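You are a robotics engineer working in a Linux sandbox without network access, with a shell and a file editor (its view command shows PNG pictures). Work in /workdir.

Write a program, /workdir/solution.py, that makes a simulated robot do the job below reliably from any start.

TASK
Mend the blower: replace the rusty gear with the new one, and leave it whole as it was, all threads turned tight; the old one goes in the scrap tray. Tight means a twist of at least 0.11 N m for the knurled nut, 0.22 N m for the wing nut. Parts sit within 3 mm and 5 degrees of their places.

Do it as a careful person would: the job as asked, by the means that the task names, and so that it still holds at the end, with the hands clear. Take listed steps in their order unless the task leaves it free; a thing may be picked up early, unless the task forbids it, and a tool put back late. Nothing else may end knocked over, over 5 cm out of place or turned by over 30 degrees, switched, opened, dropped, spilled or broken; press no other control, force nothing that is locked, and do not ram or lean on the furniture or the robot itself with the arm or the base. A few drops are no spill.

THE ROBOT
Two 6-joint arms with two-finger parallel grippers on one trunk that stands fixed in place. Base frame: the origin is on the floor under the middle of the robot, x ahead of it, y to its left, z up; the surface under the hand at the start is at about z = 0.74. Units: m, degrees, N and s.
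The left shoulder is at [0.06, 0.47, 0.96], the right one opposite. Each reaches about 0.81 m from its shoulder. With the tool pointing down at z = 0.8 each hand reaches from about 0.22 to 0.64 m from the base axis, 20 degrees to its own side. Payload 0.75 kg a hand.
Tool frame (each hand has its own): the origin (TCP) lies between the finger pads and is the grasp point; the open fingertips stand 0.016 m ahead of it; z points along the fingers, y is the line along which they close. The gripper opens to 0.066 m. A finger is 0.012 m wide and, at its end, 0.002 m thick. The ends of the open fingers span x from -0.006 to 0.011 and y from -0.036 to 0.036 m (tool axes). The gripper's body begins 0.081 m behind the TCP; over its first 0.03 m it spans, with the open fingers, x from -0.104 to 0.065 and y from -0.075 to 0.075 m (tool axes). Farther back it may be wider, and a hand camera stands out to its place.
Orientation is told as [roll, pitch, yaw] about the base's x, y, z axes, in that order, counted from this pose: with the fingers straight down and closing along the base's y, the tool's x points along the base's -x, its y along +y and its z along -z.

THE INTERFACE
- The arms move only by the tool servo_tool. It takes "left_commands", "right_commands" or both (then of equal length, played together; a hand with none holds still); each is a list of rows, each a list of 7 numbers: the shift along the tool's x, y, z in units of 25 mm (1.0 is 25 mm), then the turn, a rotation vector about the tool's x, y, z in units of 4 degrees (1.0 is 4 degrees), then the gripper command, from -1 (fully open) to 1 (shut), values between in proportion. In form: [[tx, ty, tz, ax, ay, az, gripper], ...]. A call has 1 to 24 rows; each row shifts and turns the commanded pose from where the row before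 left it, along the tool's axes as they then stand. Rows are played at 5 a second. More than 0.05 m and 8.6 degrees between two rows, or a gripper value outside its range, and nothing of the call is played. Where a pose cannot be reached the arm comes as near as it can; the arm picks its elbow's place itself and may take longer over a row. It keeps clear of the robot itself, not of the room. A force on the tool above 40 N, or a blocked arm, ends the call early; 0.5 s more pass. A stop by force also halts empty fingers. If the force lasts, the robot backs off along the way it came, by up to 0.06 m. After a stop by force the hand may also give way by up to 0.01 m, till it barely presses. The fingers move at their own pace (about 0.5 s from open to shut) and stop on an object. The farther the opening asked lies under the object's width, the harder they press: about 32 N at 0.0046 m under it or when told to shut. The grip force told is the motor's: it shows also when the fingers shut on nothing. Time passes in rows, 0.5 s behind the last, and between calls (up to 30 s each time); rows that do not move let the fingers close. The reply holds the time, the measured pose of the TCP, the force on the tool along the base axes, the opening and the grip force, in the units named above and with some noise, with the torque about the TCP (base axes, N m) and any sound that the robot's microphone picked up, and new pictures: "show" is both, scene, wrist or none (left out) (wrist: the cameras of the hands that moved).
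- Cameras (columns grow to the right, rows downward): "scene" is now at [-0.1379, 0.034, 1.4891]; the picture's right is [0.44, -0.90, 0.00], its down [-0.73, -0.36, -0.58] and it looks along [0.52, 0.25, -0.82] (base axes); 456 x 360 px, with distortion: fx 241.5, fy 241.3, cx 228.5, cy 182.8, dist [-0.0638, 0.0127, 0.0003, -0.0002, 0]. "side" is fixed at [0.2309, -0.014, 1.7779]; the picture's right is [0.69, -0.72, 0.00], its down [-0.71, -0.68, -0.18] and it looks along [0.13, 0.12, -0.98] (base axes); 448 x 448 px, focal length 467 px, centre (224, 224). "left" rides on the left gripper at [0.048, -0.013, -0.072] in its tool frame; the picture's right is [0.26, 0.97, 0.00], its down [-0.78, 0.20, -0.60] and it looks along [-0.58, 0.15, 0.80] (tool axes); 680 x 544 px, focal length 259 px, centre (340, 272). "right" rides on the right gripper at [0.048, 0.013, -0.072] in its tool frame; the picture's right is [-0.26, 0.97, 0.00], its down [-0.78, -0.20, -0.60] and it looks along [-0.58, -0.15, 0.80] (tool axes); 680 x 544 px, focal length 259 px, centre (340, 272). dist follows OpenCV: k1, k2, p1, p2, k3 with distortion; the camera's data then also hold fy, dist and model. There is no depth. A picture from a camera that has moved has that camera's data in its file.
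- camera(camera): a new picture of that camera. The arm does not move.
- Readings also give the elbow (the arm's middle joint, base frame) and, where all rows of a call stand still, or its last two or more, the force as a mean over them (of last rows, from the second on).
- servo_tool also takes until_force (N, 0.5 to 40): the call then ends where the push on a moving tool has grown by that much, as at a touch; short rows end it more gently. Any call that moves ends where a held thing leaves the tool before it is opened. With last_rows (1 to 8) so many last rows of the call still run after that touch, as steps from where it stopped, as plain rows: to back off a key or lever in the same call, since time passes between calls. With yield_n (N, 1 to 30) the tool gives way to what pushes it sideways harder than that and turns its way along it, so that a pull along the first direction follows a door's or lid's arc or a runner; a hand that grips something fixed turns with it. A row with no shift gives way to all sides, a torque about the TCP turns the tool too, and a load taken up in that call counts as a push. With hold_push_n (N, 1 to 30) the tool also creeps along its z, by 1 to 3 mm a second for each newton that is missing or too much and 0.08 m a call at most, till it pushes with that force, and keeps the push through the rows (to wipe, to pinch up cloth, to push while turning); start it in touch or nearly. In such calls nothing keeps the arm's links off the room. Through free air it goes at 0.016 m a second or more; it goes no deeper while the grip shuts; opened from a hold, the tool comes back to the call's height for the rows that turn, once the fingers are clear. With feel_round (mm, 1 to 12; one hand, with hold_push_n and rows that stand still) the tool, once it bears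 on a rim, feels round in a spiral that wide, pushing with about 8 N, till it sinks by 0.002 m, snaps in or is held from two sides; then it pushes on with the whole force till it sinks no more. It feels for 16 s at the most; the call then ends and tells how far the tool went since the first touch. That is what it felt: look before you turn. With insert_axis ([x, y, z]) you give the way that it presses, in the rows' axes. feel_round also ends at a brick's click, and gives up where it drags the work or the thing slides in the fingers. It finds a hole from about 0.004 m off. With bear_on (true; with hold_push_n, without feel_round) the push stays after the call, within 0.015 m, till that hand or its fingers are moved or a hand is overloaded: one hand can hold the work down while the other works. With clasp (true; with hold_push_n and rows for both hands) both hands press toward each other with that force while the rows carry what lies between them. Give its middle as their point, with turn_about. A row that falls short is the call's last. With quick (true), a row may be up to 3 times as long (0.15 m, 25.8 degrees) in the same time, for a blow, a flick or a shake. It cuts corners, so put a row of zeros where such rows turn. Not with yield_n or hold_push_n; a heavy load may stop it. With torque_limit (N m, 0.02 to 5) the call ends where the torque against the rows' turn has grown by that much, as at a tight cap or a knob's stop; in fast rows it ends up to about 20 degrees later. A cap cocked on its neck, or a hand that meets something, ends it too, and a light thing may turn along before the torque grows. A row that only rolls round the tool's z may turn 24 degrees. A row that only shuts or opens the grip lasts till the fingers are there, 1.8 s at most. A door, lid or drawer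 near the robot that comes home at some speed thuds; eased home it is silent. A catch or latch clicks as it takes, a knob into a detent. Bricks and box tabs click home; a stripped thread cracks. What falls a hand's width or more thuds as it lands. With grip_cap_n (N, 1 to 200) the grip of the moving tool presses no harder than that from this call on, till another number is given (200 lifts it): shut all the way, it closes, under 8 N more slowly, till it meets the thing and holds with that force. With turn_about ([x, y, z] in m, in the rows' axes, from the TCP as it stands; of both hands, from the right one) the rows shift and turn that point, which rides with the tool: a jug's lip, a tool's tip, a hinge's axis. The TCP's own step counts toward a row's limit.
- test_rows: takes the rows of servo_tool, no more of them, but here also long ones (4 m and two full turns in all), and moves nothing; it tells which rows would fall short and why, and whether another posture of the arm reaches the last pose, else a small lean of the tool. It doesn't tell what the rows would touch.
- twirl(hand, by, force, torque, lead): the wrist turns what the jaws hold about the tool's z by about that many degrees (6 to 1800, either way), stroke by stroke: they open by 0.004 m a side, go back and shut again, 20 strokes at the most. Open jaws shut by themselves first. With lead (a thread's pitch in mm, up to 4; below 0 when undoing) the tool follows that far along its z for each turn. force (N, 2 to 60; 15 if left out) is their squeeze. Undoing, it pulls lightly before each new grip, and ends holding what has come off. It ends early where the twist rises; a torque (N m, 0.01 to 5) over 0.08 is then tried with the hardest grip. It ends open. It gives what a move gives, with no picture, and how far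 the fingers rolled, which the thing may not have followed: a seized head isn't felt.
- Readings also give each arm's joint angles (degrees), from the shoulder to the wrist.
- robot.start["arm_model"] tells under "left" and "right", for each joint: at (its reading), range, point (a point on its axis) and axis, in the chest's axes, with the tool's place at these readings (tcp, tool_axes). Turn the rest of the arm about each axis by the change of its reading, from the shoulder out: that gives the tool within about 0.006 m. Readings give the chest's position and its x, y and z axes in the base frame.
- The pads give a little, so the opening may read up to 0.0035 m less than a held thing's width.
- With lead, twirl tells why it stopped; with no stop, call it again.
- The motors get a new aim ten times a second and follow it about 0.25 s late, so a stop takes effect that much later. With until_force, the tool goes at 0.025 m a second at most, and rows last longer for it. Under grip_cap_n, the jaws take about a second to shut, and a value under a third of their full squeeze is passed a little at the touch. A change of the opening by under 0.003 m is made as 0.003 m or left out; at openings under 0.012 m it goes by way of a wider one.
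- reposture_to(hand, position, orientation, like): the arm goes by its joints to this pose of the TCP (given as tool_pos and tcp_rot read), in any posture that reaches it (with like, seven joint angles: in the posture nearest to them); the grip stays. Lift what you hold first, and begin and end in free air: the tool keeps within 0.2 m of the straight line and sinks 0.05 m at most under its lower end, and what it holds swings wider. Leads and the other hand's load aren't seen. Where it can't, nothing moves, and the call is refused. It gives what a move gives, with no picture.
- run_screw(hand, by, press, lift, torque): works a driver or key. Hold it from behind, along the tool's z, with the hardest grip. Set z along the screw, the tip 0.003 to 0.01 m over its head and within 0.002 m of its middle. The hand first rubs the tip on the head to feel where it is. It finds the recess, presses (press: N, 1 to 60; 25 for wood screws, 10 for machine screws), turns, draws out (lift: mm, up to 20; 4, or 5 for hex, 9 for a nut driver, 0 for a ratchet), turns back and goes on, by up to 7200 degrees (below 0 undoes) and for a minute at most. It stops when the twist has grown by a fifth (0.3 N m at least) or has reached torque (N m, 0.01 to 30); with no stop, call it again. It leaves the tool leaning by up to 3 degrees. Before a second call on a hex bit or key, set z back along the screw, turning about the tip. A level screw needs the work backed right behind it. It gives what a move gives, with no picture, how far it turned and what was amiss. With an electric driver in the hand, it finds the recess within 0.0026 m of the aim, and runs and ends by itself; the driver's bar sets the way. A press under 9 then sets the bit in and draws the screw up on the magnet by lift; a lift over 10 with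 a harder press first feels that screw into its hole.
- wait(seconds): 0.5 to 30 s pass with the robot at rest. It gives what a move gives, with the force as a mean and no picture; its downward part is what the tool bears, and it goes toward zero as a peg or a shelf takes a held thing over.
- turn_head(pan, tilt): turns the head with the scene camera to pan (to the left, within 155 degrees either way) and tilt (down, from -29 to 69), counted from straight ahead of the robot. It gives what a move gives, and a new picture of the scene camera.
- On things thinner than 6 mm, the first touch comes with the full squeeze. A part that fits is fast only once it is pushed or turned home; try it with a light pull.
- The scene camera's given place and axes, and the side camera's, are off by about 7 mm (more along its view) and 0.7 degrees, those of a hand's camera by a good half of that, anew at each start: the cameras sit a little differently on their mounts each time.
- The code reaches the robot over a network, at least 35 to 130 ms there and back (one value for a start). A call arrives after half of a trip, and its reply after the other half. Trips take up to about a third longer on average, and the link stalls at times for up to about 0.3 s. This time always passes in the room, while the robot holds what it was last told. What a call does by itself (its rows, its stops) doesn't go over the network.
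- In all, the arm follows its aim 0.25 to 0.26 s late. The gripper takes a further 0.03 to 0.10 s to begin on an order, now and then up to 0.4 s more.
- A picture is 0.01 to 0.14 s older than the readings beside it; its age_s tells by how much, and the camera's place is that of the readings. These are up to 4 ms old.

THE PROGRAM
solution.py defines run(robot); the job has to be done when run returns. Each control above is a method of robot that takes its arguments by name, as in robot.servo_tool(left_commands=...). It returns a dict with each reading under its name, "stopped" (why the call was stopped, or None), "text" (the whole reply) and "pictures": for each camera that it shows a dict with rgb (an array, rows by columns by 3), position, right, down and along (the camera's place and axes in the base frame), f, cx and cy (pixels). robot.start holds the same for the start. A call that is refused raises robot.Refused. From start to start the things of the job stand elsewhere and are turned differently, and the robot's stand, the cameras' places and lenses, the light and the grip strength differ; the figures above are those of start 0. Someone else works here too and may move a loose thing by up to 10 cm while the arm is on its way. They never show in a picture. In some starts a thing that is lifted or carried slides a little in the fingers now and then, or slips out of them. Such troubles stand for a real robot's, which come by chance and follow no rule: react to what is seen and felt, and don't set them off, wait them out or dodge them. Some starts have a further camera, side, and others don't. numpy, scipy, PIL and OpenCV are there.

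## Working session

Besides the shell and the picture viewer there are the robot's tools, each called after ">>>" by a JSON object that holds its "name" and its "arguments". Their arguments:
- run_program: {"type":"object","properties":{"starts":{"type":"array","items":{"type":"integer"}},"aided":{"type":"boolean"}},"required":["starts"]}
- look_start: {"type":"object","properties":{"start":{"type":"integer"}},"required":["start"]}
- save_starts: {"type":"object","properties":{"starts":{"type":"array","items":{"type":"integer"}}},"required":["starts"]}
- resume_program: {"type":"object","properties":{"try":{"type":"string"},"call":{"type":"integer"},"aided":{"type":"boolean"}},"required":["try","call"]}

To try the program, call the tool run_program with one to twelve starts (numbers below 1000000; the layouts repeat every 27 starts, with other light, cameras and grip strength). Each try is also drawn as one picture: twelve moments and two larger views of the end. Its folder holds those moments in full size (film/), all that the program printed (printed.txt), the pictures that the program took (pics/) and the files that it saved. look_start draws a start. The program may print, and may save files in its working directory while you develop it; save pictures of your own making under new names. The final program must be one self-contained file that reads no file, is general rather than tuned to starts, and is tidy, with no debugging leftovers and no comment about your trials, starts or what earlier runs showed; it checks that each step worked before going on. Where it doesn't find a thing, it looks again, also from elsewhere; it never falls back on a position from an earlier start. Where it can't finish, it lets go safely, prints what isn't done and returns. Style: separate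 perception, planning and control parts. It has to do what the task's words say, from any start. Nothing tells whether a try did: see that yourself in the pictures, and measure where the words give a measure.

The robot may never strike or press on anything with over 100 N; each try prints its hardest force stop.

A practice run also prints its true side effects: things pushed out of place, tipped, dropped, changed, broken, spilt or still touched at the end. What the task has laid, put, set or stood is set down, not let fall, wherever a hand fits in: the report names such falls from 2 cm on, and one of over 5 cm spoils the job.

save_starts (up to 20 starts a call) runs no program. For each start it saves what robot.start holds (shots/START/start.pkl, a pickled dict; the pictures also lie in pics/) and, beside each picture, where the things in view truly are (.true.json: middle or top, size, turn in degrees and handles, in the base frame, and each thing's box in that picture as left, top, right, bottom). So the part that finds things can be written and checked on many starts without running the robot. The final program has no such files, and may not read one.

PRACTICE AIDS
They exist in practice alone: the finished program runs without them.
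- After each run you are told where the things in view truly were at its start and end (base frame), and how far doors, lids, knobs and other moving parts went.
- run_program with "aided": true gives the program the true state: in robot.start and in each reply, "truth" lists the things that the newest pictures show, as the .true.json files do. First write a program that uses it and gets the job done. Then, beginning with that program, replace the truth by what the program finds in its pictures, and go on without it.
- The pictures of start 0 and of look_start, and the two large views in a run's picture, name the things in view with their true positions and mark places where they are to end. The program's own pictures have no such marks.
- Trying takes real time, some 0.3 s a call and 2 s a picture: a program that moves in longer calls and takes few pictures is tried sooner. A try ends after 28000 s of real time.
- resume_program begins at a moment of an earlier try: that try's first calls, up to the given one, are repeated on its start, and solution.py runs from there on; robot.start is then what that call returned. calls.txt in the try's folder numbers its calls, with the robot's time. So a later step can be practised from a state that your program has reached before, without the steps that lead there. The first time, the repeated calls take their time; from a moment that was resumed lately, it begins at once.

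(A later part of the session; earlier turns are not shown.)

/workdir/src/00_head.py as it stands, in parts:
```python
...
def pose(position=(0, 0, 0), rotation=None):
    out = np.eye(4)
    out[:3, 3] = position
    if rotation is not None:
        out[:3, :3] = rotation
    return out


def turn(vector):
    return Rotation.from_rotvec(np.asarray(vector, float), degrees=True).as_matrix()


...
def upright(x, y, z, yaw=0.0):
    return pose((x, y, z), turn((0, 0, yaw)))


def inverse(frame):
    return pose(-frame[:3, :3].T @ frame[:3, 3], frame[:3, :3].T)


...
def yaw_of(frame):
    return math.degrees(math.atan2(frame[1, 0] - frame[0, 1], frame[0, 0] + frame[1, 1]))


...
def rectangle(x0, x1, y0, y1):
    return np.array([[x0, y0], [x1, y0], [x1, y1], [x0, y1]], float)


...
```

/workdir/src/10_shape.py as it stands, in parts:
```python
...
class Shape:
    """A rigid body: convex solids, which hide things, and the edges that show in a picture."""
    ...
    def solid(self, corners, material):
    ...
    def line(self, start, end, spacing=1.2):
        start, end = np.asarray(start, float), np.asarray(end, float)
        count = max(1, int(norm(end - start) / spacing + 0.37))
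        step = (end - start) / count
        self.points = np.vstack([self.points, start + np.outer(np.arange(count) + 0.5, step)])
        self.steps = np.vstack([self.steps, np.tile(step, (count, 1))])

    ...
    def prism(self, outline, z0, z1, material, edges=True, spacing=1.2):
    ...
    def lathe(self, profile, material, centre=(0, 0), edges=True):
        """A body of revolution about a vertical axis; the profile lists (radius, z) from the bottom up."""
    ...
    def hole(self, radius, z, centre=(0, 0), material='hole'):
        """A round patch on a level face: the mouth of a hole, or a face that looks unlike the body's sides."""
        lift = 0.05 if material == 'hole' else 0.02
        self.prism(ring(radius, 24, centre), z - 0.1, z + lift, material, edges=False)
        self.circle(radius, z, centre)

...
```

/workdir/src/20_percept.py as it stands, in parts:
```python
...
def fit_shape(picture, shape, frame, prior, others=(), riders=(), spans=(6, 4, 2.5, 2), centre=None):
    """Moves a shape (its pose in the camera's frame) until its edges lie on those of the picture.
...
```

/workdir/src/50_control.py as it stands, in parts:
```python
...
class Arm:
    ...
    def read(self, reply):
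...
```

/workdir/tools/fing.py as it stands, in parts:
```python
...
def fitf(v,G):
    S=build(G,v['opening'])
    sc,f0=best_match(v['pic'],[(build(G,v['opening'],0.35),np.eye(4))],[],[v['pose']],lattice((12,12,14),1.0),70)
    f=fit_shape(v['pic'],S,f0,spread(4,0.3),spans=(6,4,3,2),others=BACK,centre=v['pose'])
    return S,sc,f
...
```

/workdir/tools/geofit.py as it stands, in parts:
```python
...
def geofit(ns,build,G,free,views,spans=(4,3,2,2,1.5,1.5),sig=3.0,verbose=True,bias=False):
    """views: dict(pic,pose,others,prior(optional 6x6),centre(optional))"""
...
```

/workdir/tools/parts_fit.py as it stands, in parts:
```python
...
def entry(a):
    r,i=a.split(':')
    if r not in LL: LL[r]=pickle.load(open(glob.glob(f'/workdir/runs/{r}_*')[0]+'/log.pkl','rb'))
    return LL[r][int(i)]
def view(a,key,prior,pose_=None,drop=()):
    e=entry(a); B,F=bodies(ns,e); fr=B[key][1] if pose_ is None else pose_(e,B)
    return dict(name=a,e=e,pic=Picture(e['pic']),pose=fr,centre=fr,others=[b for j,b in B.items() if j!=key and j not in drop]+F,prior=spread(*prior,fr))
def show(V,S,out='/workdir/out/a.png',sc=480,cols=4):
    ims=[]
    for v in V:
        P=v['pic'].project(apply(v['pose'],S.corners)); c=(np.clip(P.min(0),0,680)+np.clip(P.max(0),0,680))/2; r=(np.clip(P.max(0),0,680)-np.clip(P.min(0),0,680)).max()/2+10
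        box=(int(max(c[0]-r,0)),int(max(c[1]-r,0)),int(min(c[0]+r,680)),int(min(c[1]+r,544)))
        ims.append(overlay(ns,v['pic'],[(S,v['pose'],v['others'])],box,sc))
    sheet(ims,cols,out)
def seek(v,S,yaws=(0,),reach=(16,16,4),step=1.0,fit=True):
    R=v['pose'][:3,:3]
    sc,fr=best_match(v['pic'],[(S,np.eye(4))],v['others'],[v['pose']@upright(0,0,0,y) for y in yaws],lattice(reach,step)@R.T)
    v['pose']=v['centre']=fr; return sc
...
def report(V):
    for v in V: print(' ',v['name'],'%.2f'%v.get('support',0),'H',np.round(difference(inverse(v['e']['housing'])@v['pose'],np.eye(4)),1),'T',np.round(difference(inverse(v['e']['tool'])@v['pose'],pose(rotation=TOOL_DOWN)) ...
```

View /workdir/out/a.png

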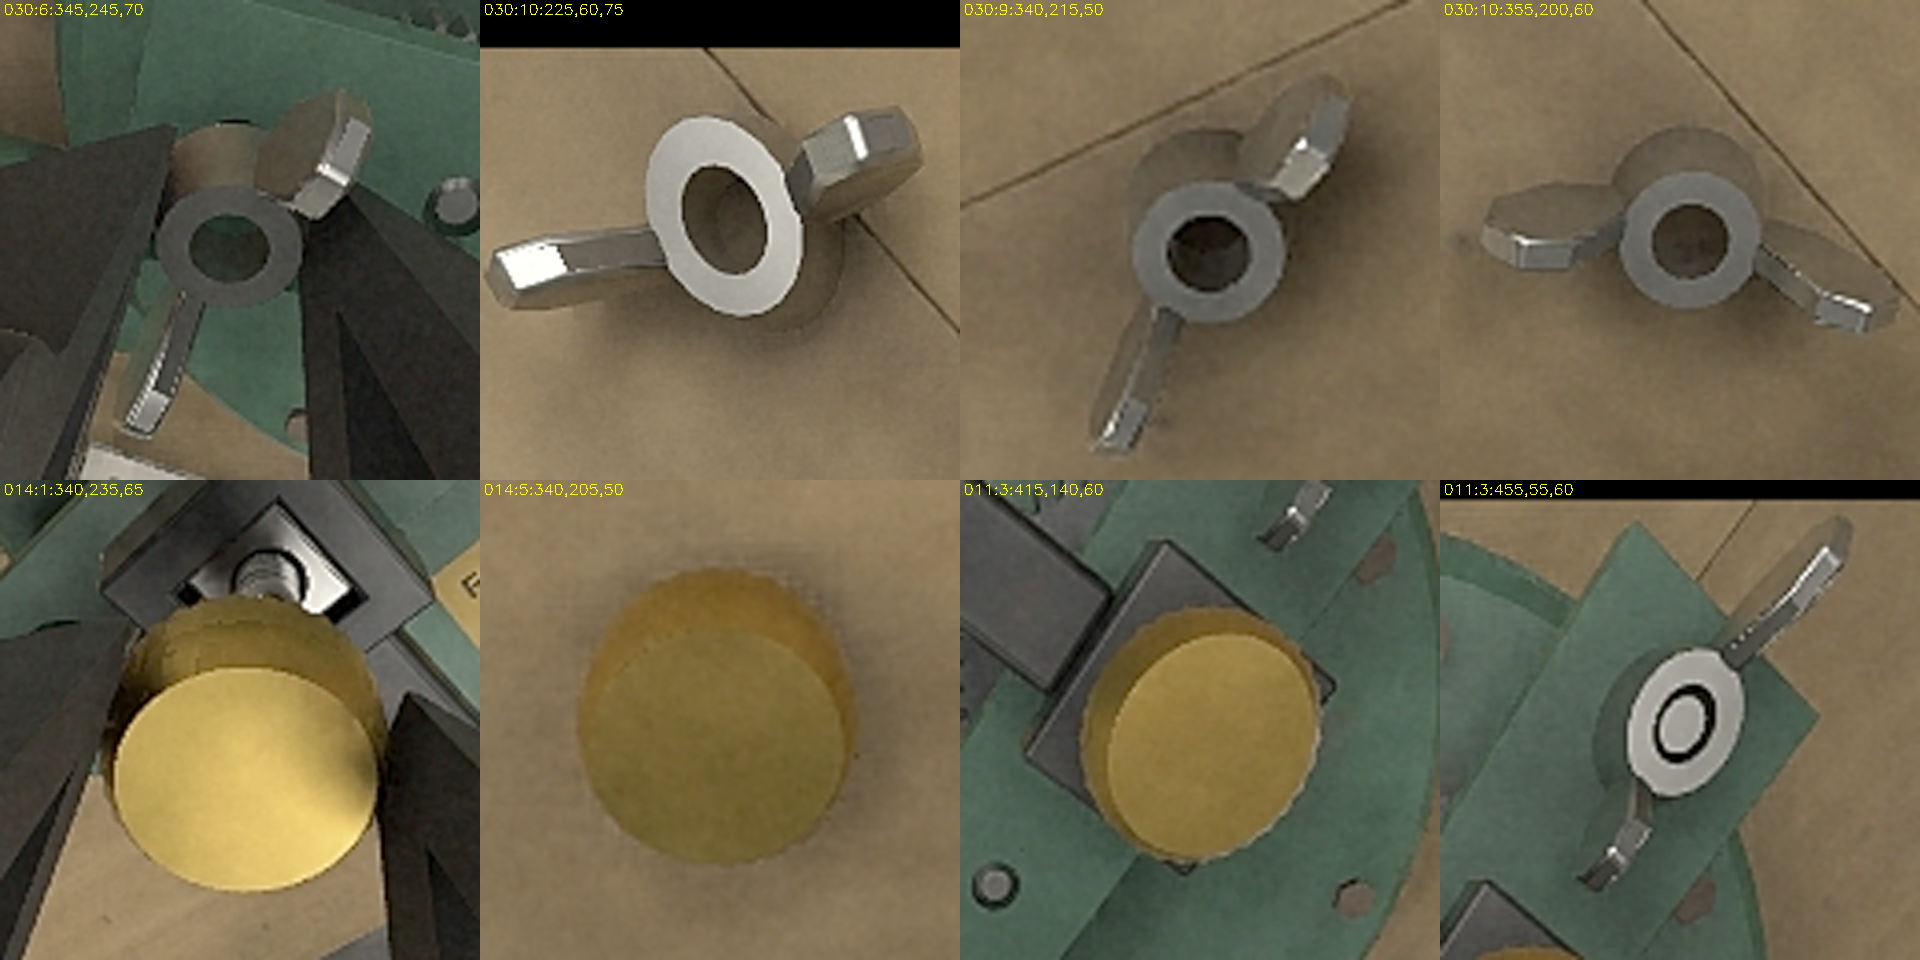

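```bash
cd /workdir; cat > /tmp/g.py <<'EOF'
exec(open('/workdir/tools/parts_fit.py').read())
def flat(v,z=0):
    p=inverse(v['e']['housing'])@v['pose']; v['pose']=v['centre']=v['e']['housing']@upright(*p[:2,3],z,yaw_of(p))
def knurl(G):
    s=Shape(); s.lathe([(G['R'],0),(G['R'],G['z1']),(G['r'],17)],'brass'); return s
G=dict(R=15,z1=12,r=13); S=knurl(G)
V=[view('011:%d'%i,'knurl',((.5,.5,.3),(.2,.2,2))) for i in (3,4)]+[view('014:%d'%i,'knurl',(3,3)) for i in (1,2,3,4)]+[view('014:%d'%i,'knurl',((5,5,3),(.3,.3,5))) for i in (5,6)]
for v in V[-2:]: flat(v)
for v in V[2:]: print(seek(v,S,(0,),(8,8,6)))
G2=geofit(ns,knurl,G,list(G),V,spans=(6,6,4,4,3,2,2,1.5),verbose=False); report(V); show(V,knurl(G2),sc=480,cols=4)
EOF
python /tmp/g.py
```

```text
0.7885167642196684
0.8818955682252276
0.830771859642676
0.7825737694672836
0.8176785091520393
0.8235396834317738
R=14.42(0.14), z1=14.42(0.48), r=13.32(0.11)
  011:3 0.81 H [-40.    0.5 131.1  -0.    0.    0. ] T [30.  32.  89.  -0.1 -0.1 17.6]
  011:4 0.78 H [-40.    0.4 131.1  -0.    0.   -0. ] T [ 2.7 -0.5 78.3  0.1  0.1 57. ]
  014:1 0.77 H [-46.4  -3.4 151.2  -1.7   1.2   0.5] T [  -3.6    0.6   25.8    0.3   -0.7 -147.5]
  014:2 0.81 H [ -44.9    3.5  154.3   -1.5    0.3 -108.8] T [  -3.8    0.5   26.1    0.6   -0.2 -147.5]
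  014:3 0.74 H [-39.5   1.5 154.7   0.5   1.2 161.3] T [  -3.8    0.5   26.2    0.5   -0.4 -147.5]
  014:4 0.81 H [-192.9  -55.5   14.9    0.5    1.4 -155. ] T [  -3.8    0.6   26.     0.7   -0.9 -147.5]
  014:5 0.77 H [-190.4  -55.2   -0.3    0.     0.  -154.4] T [  -4.5   -0.3   65.3   -0.9   -0.5 -146.6]
  014:6 0.80 H [-191.4  -55.6    0.2   -0.     0.  -154.4] T [  4.7   0.6  59.5   0.1  -0.2 -77.9]
```

View /workdir/out/a.png

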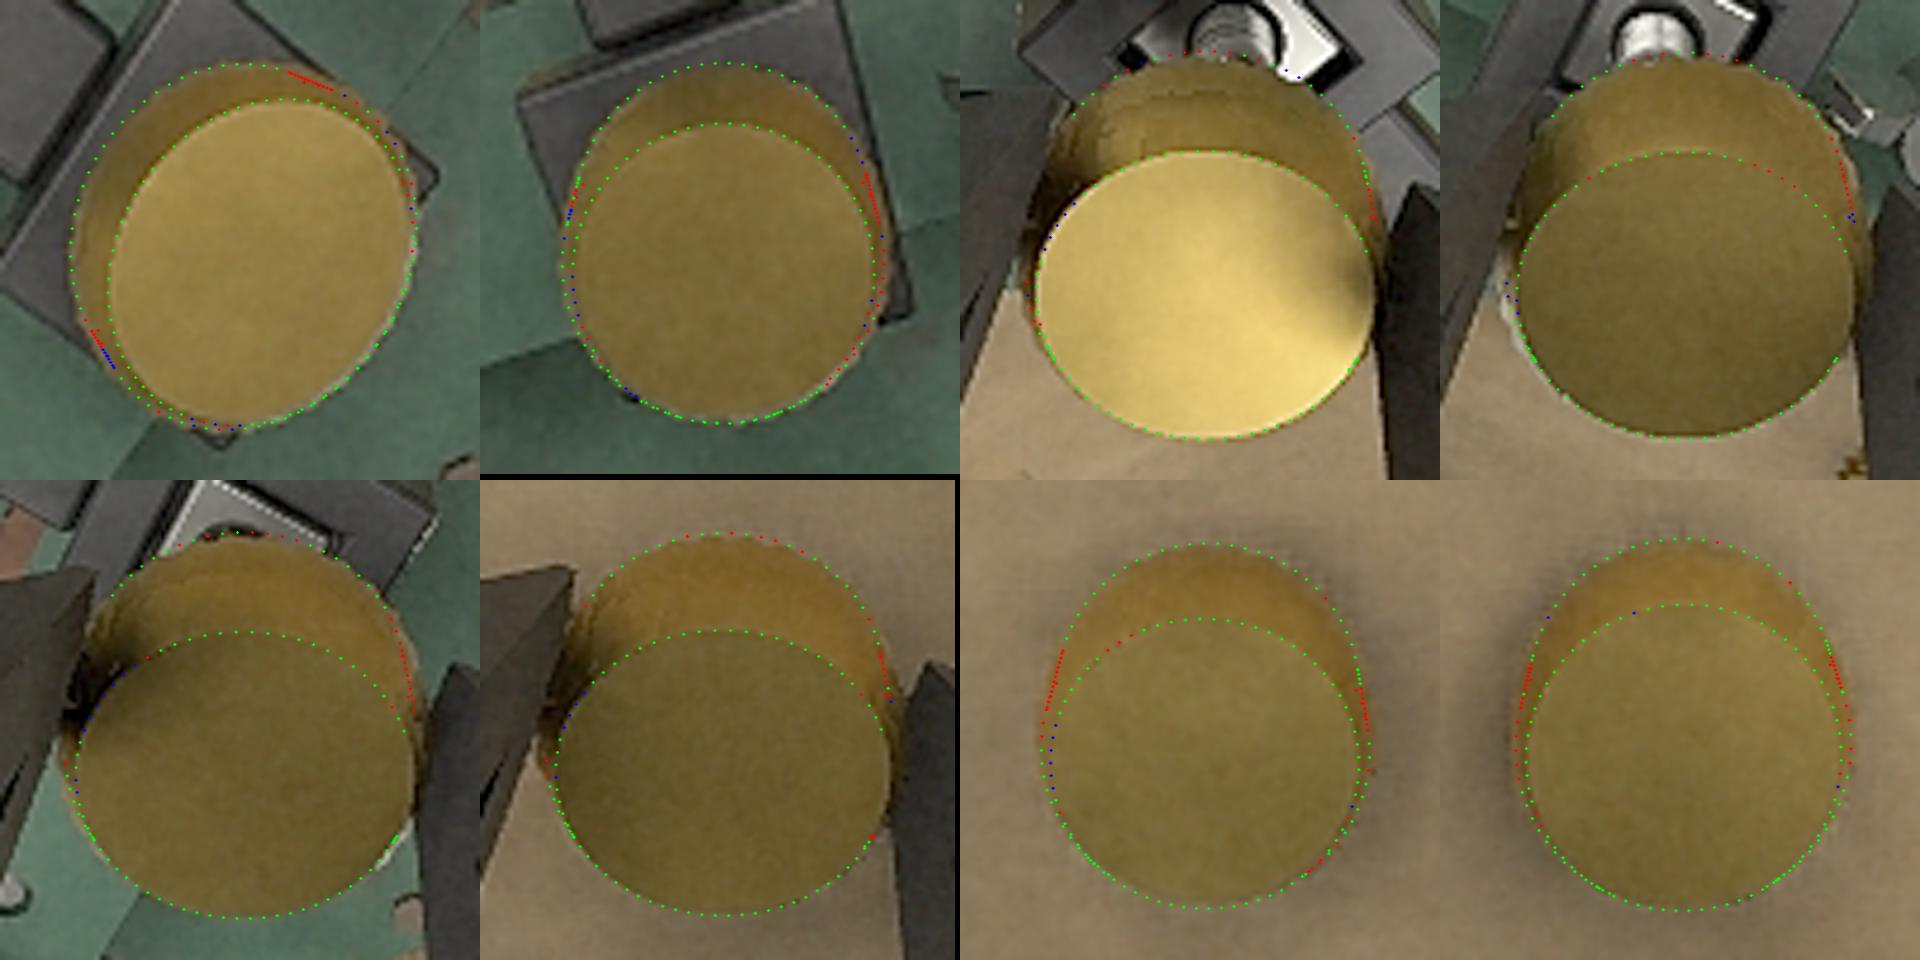

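```bash
cd /workdir; cat > /tmp/g.py <<'EOF'
exec(open('/workdir/tools/parts_fit.py').read())
def flat(v,z=0):
    p=inverse(v['e']['housing'])@v['pose']; v['pose']=v['centre']=v['e']['housing']@upright(*p[:2,3],z,yaw_of(p))
def knurl(G):
    s=Shape(); s.lathe([(G['r0'],0),(G['R'],G['z0']),(G['R'],G['z1']),(G['r'],17)],'brass'); return s
G=dict(r0=14,R=15,z0=2,z1=14,r=13.3); S=knurl(G)
V=[view('011:%d'%i,'knurl',((.5,.5,.3),(.2,.2,2))) for i in (3,4)]+[view('014:%d'%i,'knurl',(3,3)) for i in (1,2,3,4)]+[view('014:%d'%i,'knurl',((5,5,3),(.3,.3,5))) for i in (5,6)]
for v in V[-2:]: flat(v)
for v in V[2:]: print(seek(v,S,(0,),(8,8,6)))
G2=geofit(ns,knurl,G,list(G),V,spans=(4,4,3,3,2,2,1.5),verbose=False); report(V); show(V,knurl(G2),out='/workdir/out/b.png',sc=480,cols=4)
def wing(G):
    s=Shape(); s.lathe([(G['R'],0),(G['r'],G['h'])],'mirror'); s.hole(G['r'],G['h'],material='steel'); s.hole(G['b'],G['h'])
    out=[(G['x0'],G['z0']),(G['x1'],G['z1']),(G['x2'],G['z2']),(G['x3'],G['z3']),(G['x4'],G['z4']),(G['x5'],G['z5']),(8,2)]
    for side in (-1,1):
        C=np.array([[(side*x,y,z) for x,z in out] for y in (-G['t'],G['t'])]); s.solid(C.reshape(-1,3),'mirror')
        for c in C:
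            for a,b in zip(c[:-1],c[1:]): s.line(a,b)
    return s
G=dict(R=9.4,r=7.8,h=11.2,b=4.3,t=1.8,x0=7.8,z0=11.2,x1=13,z1=22,x2=17,z2=24,x3=21,z3=22.5,x4=22,z4=17,x5=18,z5=9); S=wing(G)
for r,i in (('030',6),('030',9),('030',10),('023',0),('023',1),('023',2),('011',3)):
    e=entry('%s:%d'%(r,i)); print(r,i,e['tag'],{k:(None if p is None else np.round(np.r_[p[:3,3],yaw_of(p)],1),h) for k,(p,h,ih) in e['parts'].items() if 'wing' in k})
EOF
python /tmp/g.py
```

```text
0.7910559948428915
0.8858289908168094
0.8281573077749665
0.7764550072547937
0.8210433928063607
0.8250009497465286
r0=13.72(0.25), R=15.05(0.13), z0=3.47(0.55), z1=12.81(0.53), r=13.32(0.10)
  011:3 0.92 H [-39.9   0.6 131.1  -0.    0.    0. ] T [29.9 32.1 89.  -0.1 -0.1 17.6]
  011:4 0.92 H [-40.1   0.5 131.   -0.    0.    0. ] T [ 2.7 -0.3 78.3  0.1  0.1 57. ]
  014:1 0.87 H [-46.3  -3.2 151.4  -1.3   1.1   0.5] T [  -3.3    0.5   25.6    0.    -0.3 -147.5]
  014:2 0.89 H [ -44.7    2.9  154.9   -2.    -0.8 -108.8] T [  -3.1    0.4   25.5   -0.7    0.1 -147.5]
  014:3 0.89 H [-39.9   1.3 155.2   1.    1.9 161.3] T [  -3.3    0.3   25.7   -0.1    0.2 -147.5]
  014:4 0.90 H [-193.   -56.1   15.4    0.1    0.1 -155.1] T [  -3.2    0.4   25.5   -0.2    0.  -147.5]
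  014:5 0.88 H [-190.3  -55.1   -1.     0.     0.  -154.4] T [  -4.6   -0.4   66.    -0.9   -0.5 -146.6]
  014:6 0.93 H [-191.5  -55.6   -0.2   -0.     0.  -154.4] T [  4.6   0.6  60.    0.1  -0.2 -77.9]
030 6 held {'wing0': (array([-240.8,   38.5,   -5.3, -135.2]), False), 'wing1': (array([ 70.,   0., 106.,  90.]), True)}
030 9 parked wing1 {'wing0': (array([-240.8,   38.5,   -5.3, -135.2]), False), 'wing1': (array([-307.7,   39.7,    0.3,   47.6]), False)}
030 10 parked wing1 {'wing0': (array([-240.8,   38.5,   -5.3, -135.2]), False), 'wing1': (array([-307.7,   39.7,    0.3,   47.6]), False)}
023 0 held wing0 {'wing0': (array([-86. ,   0. , 102.6,   0. ]), True), 'wing1': (array([70.,  0., 94.,  0.]), False)}
023 1 parked wing0 {'wing0': (array([-240.2,   37.9,   -5.1, -135.3]), False), 'wing1': (array([70.,  0., 94.,  0.]), False)}
023 2 parked wing0 {'wing0': (array([-240.2,   37.9,   -5.1, -135.3]), False), 'wing1': (array([70.,  0., 94.,  0.]), False)}
011 3  {'wing0': (array([-86.,   0.,  94.,   0.]), False), 'wing1': (array([70.,  0., 94.,  0.]), False)}
```

```bash
cd /workdir; cat > /tmp/g.py <<'EOF'
exec(open('/workdir/tools/parts_fit.py').read())
def flat(v,z=0):
    p=inverse(v['e']['housing'])@v['pose']; v['pose']=v['centre']=v['e']['housing']@upright(*p[:2,3],z,yaw_of(p))
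def wing(G,mat='mirror'):
    s=Shape(); s.lathe([(G['R'],0),(G['r'],G['h'])],'mirror'); s.hole(G['r'],G['h'],material='steel'); s.hole(G['b'],G['h'])
    out=[(G['x0'],G['z0']),(G['x1'],G['z1']),(G['x2'],G['z2']),(G['x3'],G['z3']),(G['x4'],G['z4']),(G['x5'],G['z5']),(8,2)]
    for side in (-1,1):
        C=np.array([[(side*x,y,z) for x,z in out] for y in (-G['t'],G['t'])]); s.solid(C.reshape(-1,3),mat)
        for c in C:
            for a,b in zip(c[:-1],c[1:]): s.line(a,b)
        for a,b in zip(*C[:,1:5]): s.line(a,b)
    return s
G=dict(R=9.4,r=7.8,h=11.2,b=4.3,t=1.8,x0=7.8,z0=11.2,x1=13,z1=22,x2=17,z2=24,x3=21,z3=22.5,x4=22,z4=17,x5=18,z5=9); S=wing(G)
V=[view('011:3','wing0',((.5,.5,.2),(.2,.2,10))),view('030:6','wing1',(3,(2,2,8))),view('023:0','wing0',(3,(2,2,8)))]+[view(a,k,((5,5,2),(.3,.3,10))) for a,k in (('030:9','wing1'),('030:10','wing1'),('030:10','wing0'),('023:1','wing0'),('023:2','wing0'))]
for v in V[3:]: flat(v)
for v in V[1:]: print(seek(v,wing(G,'steel'),range(-90,90,8),(12,12,3)))
for v in V: v['pose']=fit_shape(v['pic'],S,v['pose'],v['prior'],v['others']).pose
G2=geofit(ns,wing,G,list(G),V,spans=(4,4,4,3,3,2,2,1.5),verbose=False,sig=1.5); report(V); show(V,wing(G2),sc=480,cols=4)
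EOF
python /tmp/g.py
```

```text
0.728609309562402
0.5972401256986059
0.6306099452933601
0.5352380172245431
0.629455280035681
0.6624190952442126
0.49551865480382007
R=9.43(0.13), r=7.87(0.05), h=11.90(0.38), b=4.34(0.05), t=1.82(0.05), x0=7.45(0.74), z0=11.37(1.36), x1=13.04(0.22), z1=22.87(0.54), x2=17.69(0.24), z2=24.42(0.50), x3=21.86(0.30), z3=21.71(0.60), x4=22.48(0.30), z4=16.56(0.94), x5=17.83(0.80), z5=8.20(0.96)
  011:3 0.85 H [-85.9   0.1  94.   -0.   -0.   -0.2] T [ 73.8  45.6 126.2  -0.1  -0.1  17.8]
  030:6 0.85 H [ 69.8   0.4 105.   -0.1  -0.5 176.2] T [ -0.9   0.4  21.   -2.4  -0.7 -87.1]
  023:0 0.83 H [-241.7   30.2   19.    -0.8   -0.  -123.2] T [  2.2   0.4  23.4   0.8   0.3 169.9]
  030:9 0.91 H [-307.1   40.3   -1.6    0.    -0.    30.1] T [-6.5  1.4 58.5 -0.5 -0.5 16.5]
  030:10 0.91 H [-308.2   40.1   -1.3    0.    -0.    30.5] T [ 6.9  5.1 51.1 -0.2  0.1 86.1]
  030:10 0.86 H [-240.6   32.6   -0.5   -0.     0.  -123.6] T [  43.9  -52.    50.5   -0.1   -0.2 -119.8]
  023:1 0.86 H [-239.9   32.6   -1.5   -0.    -0.  -123.7] T [ -2.8   0.4  56.8  -0.4  -0.1 170.2]
  023:2 0.92 H [-241.    32.3   -1.7   -0.    -0.  -123.9] T [   9.3    8.    46.3   -0.1    0.1 -120.1]
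```

View /workdir/out/a.png

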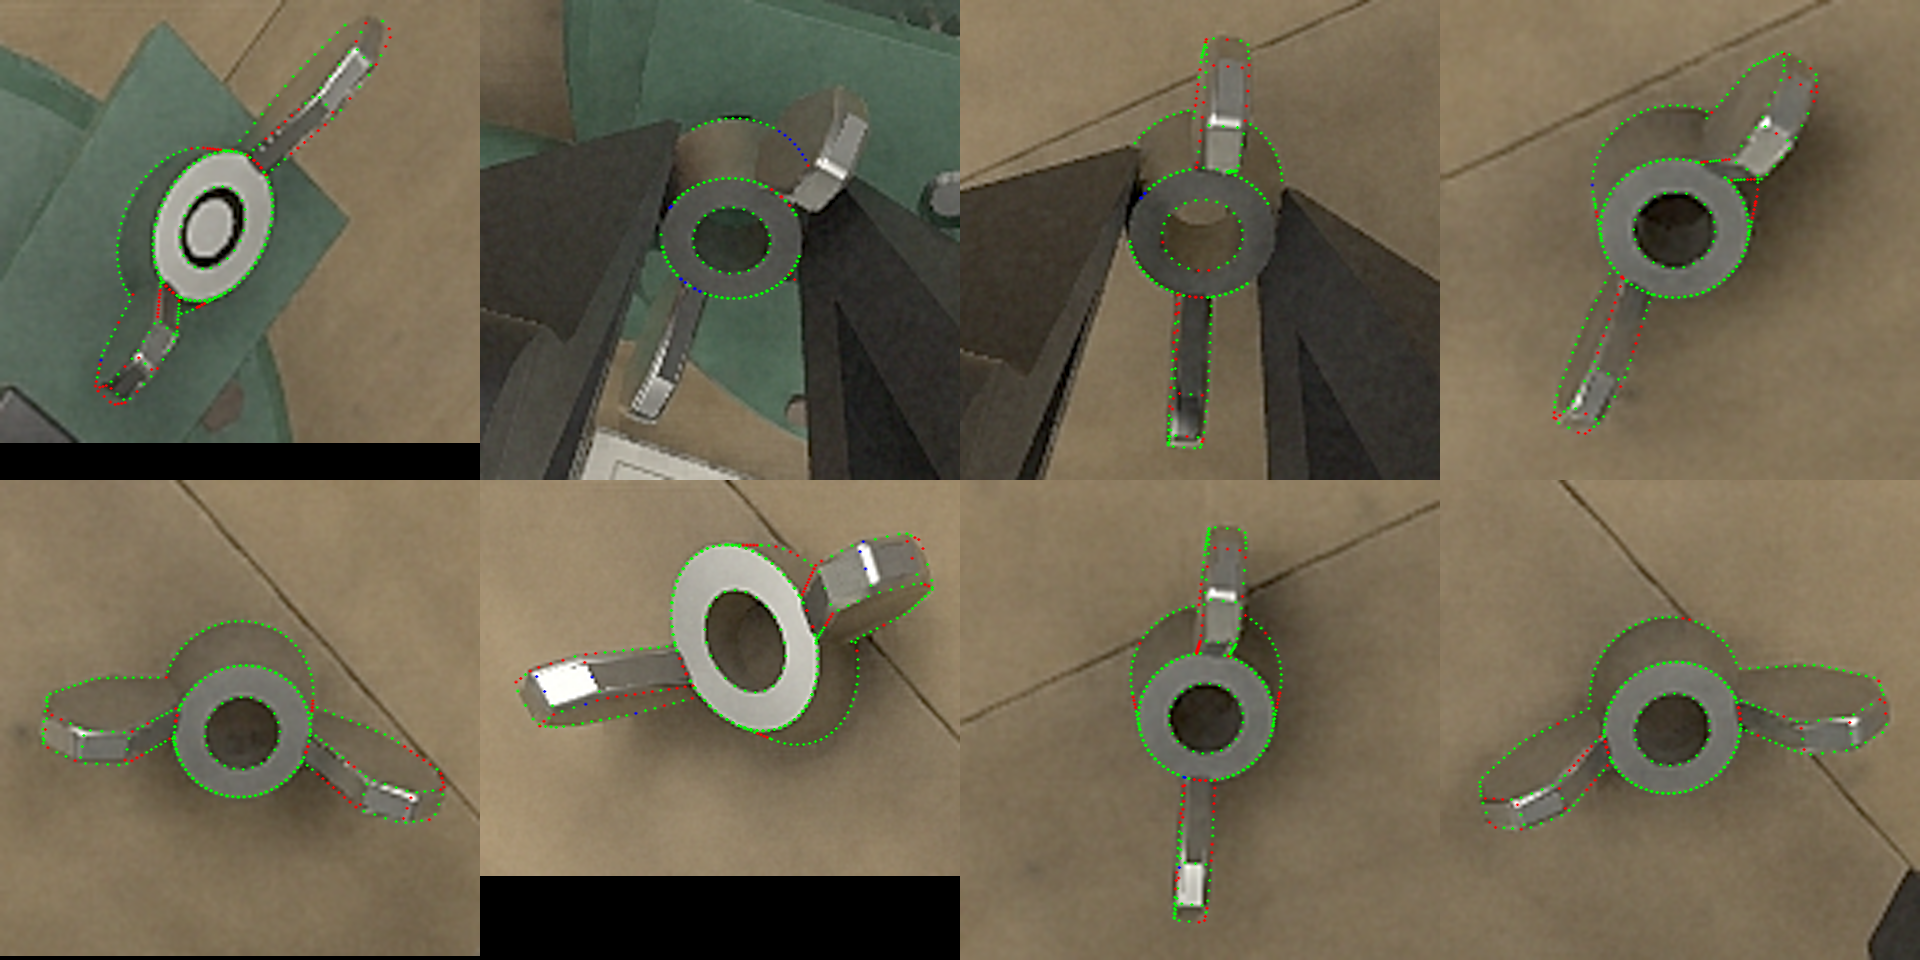

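```bash
cd /workdir; cat > /tmp/g.py <<'EOF'
exec(open('/workdir/tools/parts_fit.py').read())
def flat(v,z=0):
    p=inverse(v['e']['housing'])@v['pose']; v['pose']=v['centre']=v['e']['housing']@upright(*p[:2,3],z,yaw_of(p))
def crank(G):
    s=Shape(); w,q,h=G['w'],G['q'],G['h']
    s.prism(rectangle(-w,w,-w,w),0,h,'iron'); s.prism(rectangle(-q,q,-q,q),h-.1,h+.05,'hole')
    s.prism(rectangle(w,G['L'],-G['aw'],G['aw']),G['a0'],G['ah'],'iron')
    s.lathe([(G['r0'],G['ah']),(G['r1'],G['z1']),(G['r2'],G['z2']),(G['r3'],58)],'handle',(G['x'],0)); return s
G=dict(w=16,q=9,h=13,L=88,aw=8,a0=0,ah=8,r0=7.5,r1=11.5,z1=36,r2=10.4,z2=54,r3=6,x=78.7); S=crank(G)
V=[view('011:%d'%i,'crank',((.5,.5,1),(3,3,3))) for i in (3,4)]+[view('014:%d'%i,'crank',((1,1,2),(5,5,3))) for i in (1,2,3)]+[view('015:%d'%i,'crank',(3,6)) for i in (5,6)]+[view('015:%d'%i,'crank',((5,5,3),(.5,.5,5))) for i in (7,8)]
for v in V[5:7]: v['pose']=v['centre']=v['pose']@pose(rotation=turn((0,6,0)))
for v in V[-2:]: flat(v)
for v in V[5:]: print(seek(v,S,(-4,-2,0,2,4),(8,8,6)))
for v in V: v['pose']=fit_shape(v['pic'],S,v['pose'],v['prior'],v['others'],spans=(10,8,6,4,3,2)).pose
G2=geofit(ns,crank,G,list(G),V,spans=(6,6,4,4,3,2,2,1.5),verbose=False); report(V); show(V,crank(G2),sc=620,cols=3)
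EOF
python /tmp/g.py
```

```text
0.6350517633203208
0.6518437489883047
0.6972693884817232
0.7078090482749291
w=15.81(0.12), q=9.20(0.08), h=12.79(0.62), L=87.15(0.96), aw=7.91(0.06), a0=5.55(0.76), ah=6.86(0.57), r0=7.72(0.20), r1=11.51(0.12), z1=38.13(0.81), r2=10.53(0.11), z2=53.99(0.19), r3=5.95(0.15), x=78.62(0.39)
  011:3 0.88 H [-40.    0.2 117.4   1.6   1.6 -90. ] T [ 30.1  31.8 102.7  -2.2   1.4 107.6]
  011:4 0.87 H [-40.    0.1 117.2   1.4  -1.  -90.1] T [  3.   -0.6  92.1  -0.8  -1.9 147.1]
  014:1 0.78 H [-41.7  -0.4 117.6   5.2   5.9 -90.3] T [  2.9   0.5  59.3   3.4   7.8 -56.6]
  014:2 0.80 H [-40.9  -0.1 116.2   1.8   1.8 -89.3] T [   0.2   -3.4   64.2    4.7    2.2 -167. ]
  014:3 0.61 H [-39.9   0.  118.1   4.9   3.9 -90. ] T [ -3.7  -0.4  62.8  -7.1   3.3 103.8]
  015:5 0.48 H [-44.9  -2.5 149.7   3.4   3.7 -88.4] T [32.9 -0.2  6.2 -1.3  4.9 -0.3]
  015:6 0.71 H [-373.2  -61.1   18.5    3.4    3.7  -32.2] T [32.5 -0.2  6.6 -1.4  4.6 -0.4]
  015:7 0.94 H [-373.3  -61.5    1.2    0.3   -0.   -33.3] T [35.  -6.7 61.5  2.4  0.   2.8]
  015:8 0.56 H [-372.3  -56.2   -5.4   -0.1    0.   -34. ] T [18.2 26.2 64.2  1.4  0.8 71.1]
```

View /workdir/out/a.png

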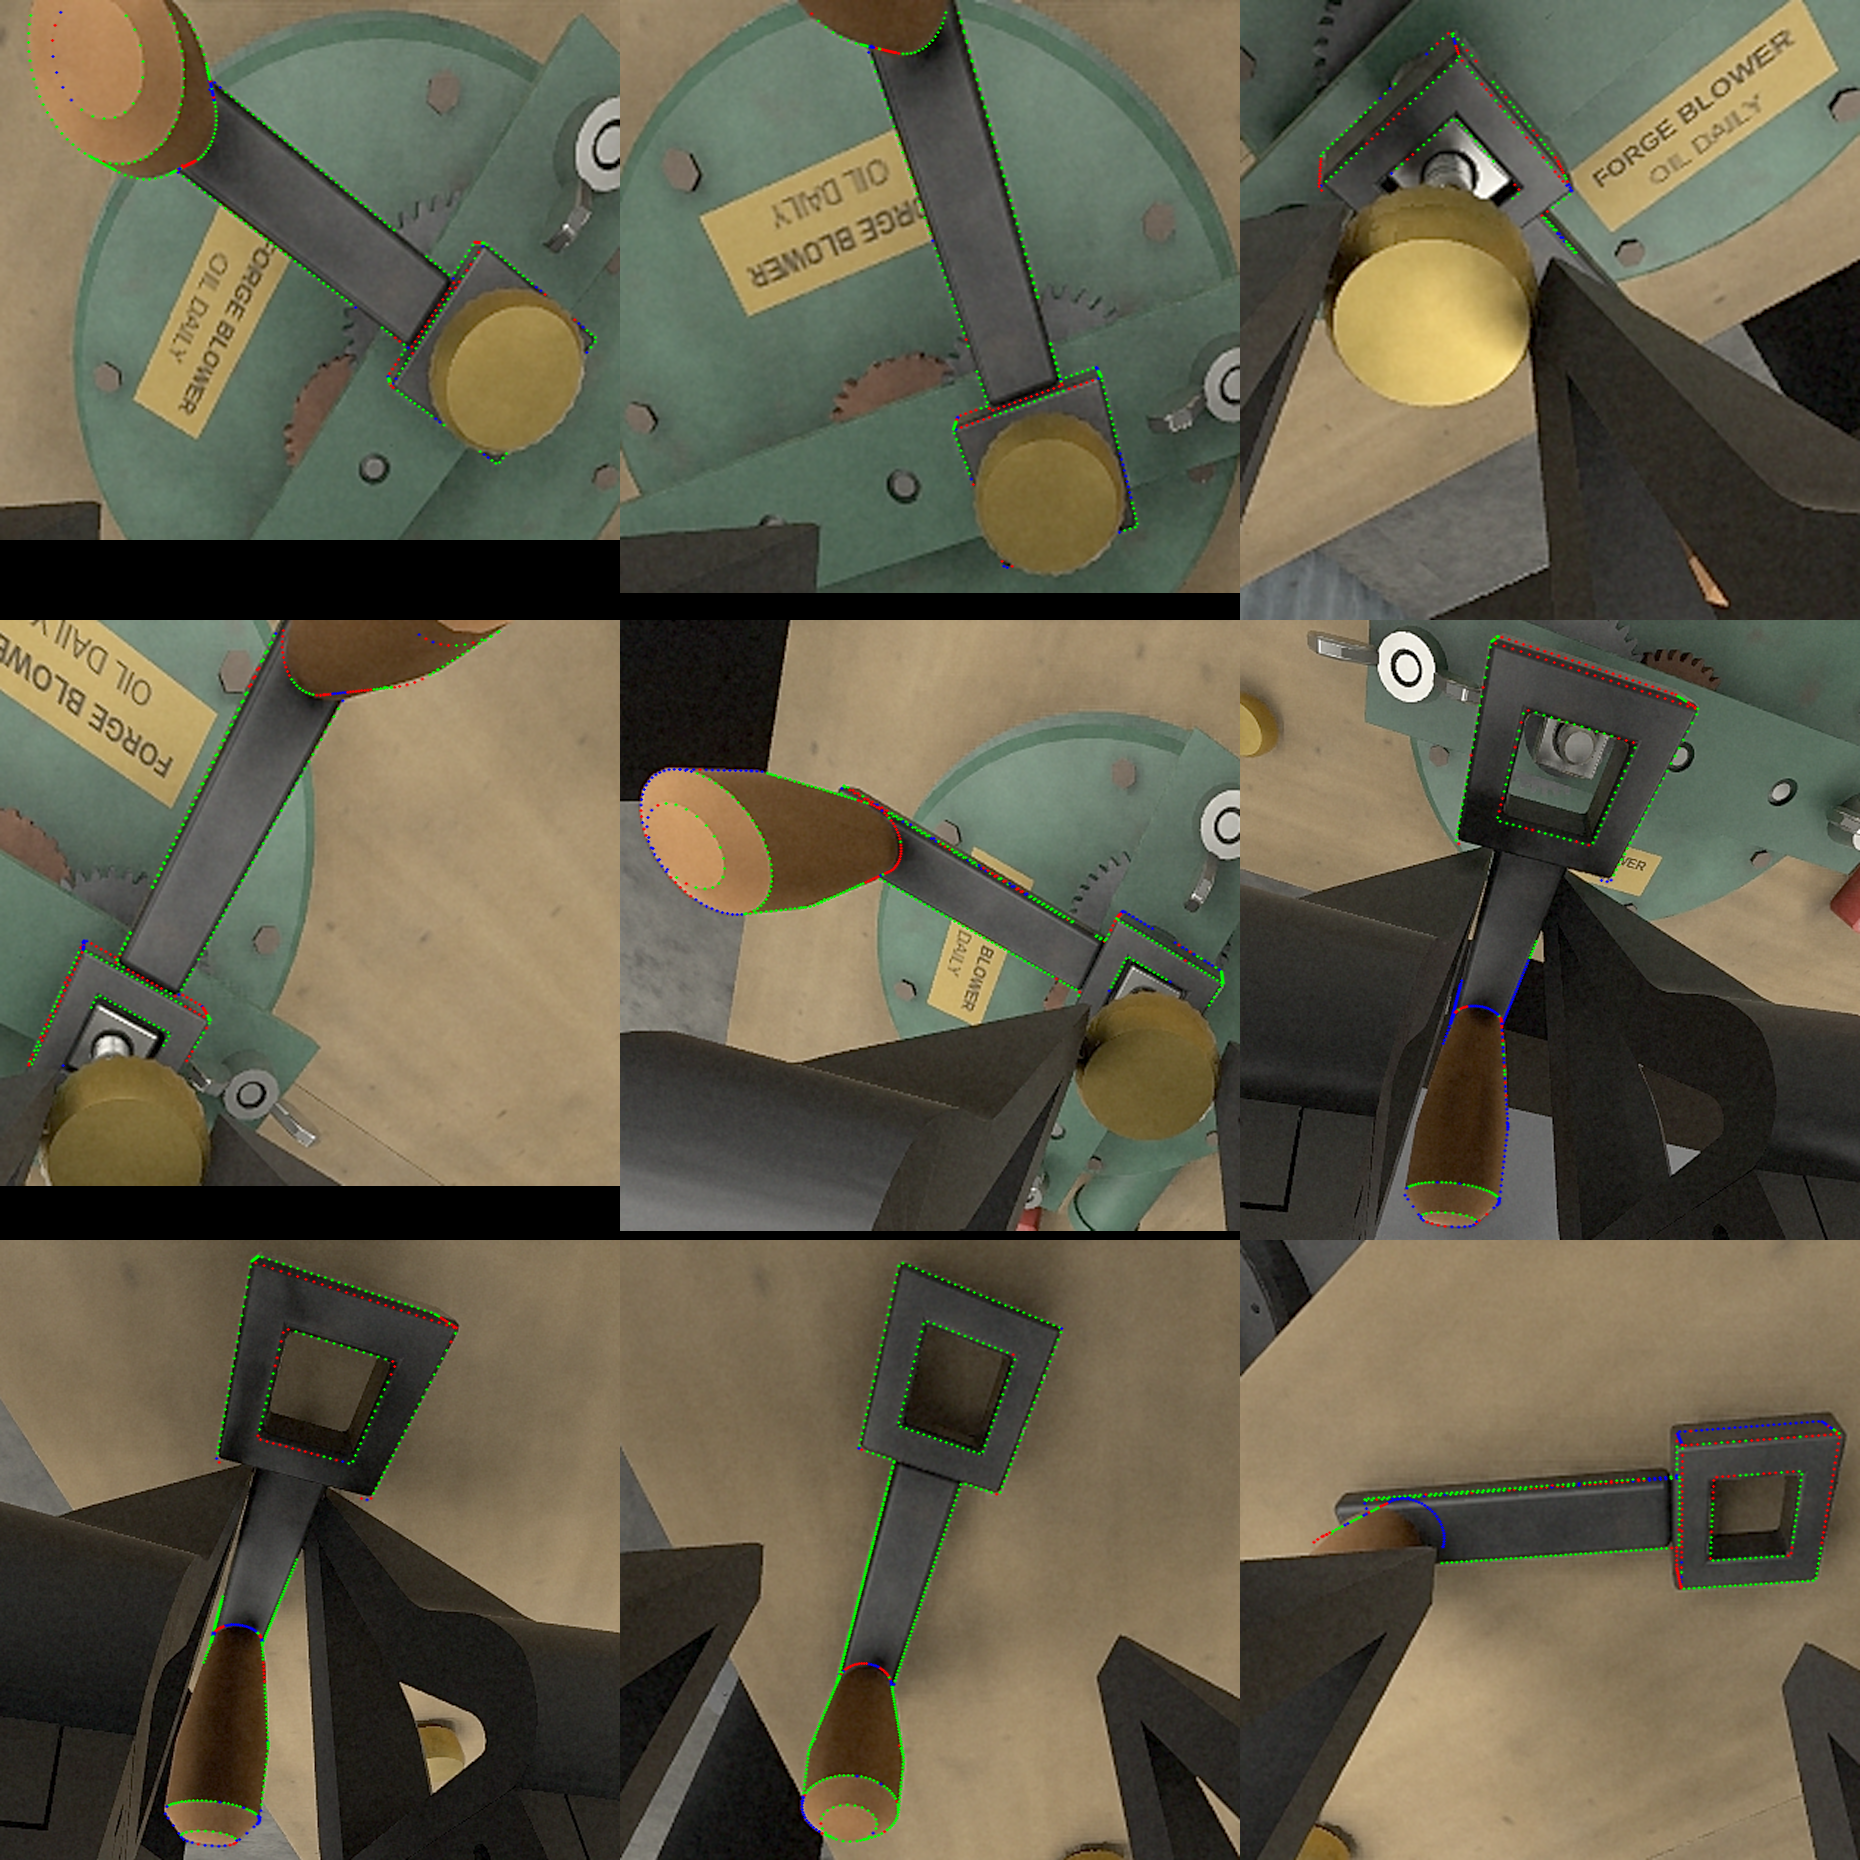

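```bash
cd /workdir; python - <<'EOF'
s=open('/tmp/g.py').read()
s=s.replace("G=dict(w=16,q=9,h=13,L=88,aw=8,a0=0,ah=8,","G=dict(w=16,q=9,h=12,L=88,aw=8,a0=0,ah=8,").replace("((5,5,3),(.5,.5,5))","((5,5,.3),(.3,.3,5))").replace("for v in V[5:]: print(seek(v,S,(-4,-2,0,2,4),(8,8,6)))","for v in V[5:7]: print(seek(v,S,(-4,-2,0,2,4),(8,8,6)))\nfor v in V[7:]: flat(v,1.0); print(seek(v,S,(-4,-2,0,2,4),(8,8,0)))").replace("G,list(G),V","G,[k for k in G if k!='a0'],V").replace("spans=(10,8,6,4,3,2)","spans=(6,4,3,2)")
open('/tmp/g.py','w').write(s)
EOF
python /tmp/g.py
```

```text
0.6423386700828473
0.663607796473684
0.6971698794054006
0.6998131740209776
w=15.85(0.09), q=9.19(0.07), h=12.46(0.59), L=87.76(1.48), aw=7.77(0.06), ah=7.56(0.49), r0=7.92(0.18), r1=11.52(0.11), z1=38.04(0.85), r2=10.51(0.11), z2=53.86(0.23), r3=5.94(0.15), x=78.90(0.30)
  011:3 0.87 H [-40.1   0.3 117.4   1.3   1.4 -90.1] T [ 30.1  31.8 102.7  -1.8   1.2 107.6]
  011:4 0.90 H [-40.    0.2 117.5   0.9  -1.9 -90.2] T [  3.   -0.6  91.9   0.3  -2.5 147.2]
  014:1 0.74 H [-40.7  -0.6 117.3   5.5   5.8 -90.4] T [  3.7   1.1  59.5   3.3   8.  -56.4]
  014:2 0.72 H [-41.1   0.1 115.3   1.1   2.1 -89.6] T [  -0.1   -3.3   65.1    4.4    1.2 -166.7]
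  014:3 0.60 H [-39.8   0.1 117.9   5.2   4.3 -89.9] T [ -3.8  -0.3  63.   -7.4   3.8 103.6]
  015:5 0.47 H [-45.7  -1.9 150.9   1.1   7.7 -87.9] T [33.4 -1.1  5.   2.7  6.1 -0.8]
  015:6 0.71 H [-373.2  -61.1   18.8    3.2    4.2  -32.2] T [32.4 -0.3  6.2 -1.2  5.  -0.4]
  015:7 0.95 H [-373.3  -61.5    1.     0.2   -0.   -33.3] T [34.9 -6.7 61.7  2.5 -0.   2.8]
  015:8 0.39 H [-372.4  -59.4    1.    -0.    -0.   -32.1] T [20.  23.8 57.8  1.3  0.7 69.2]
```

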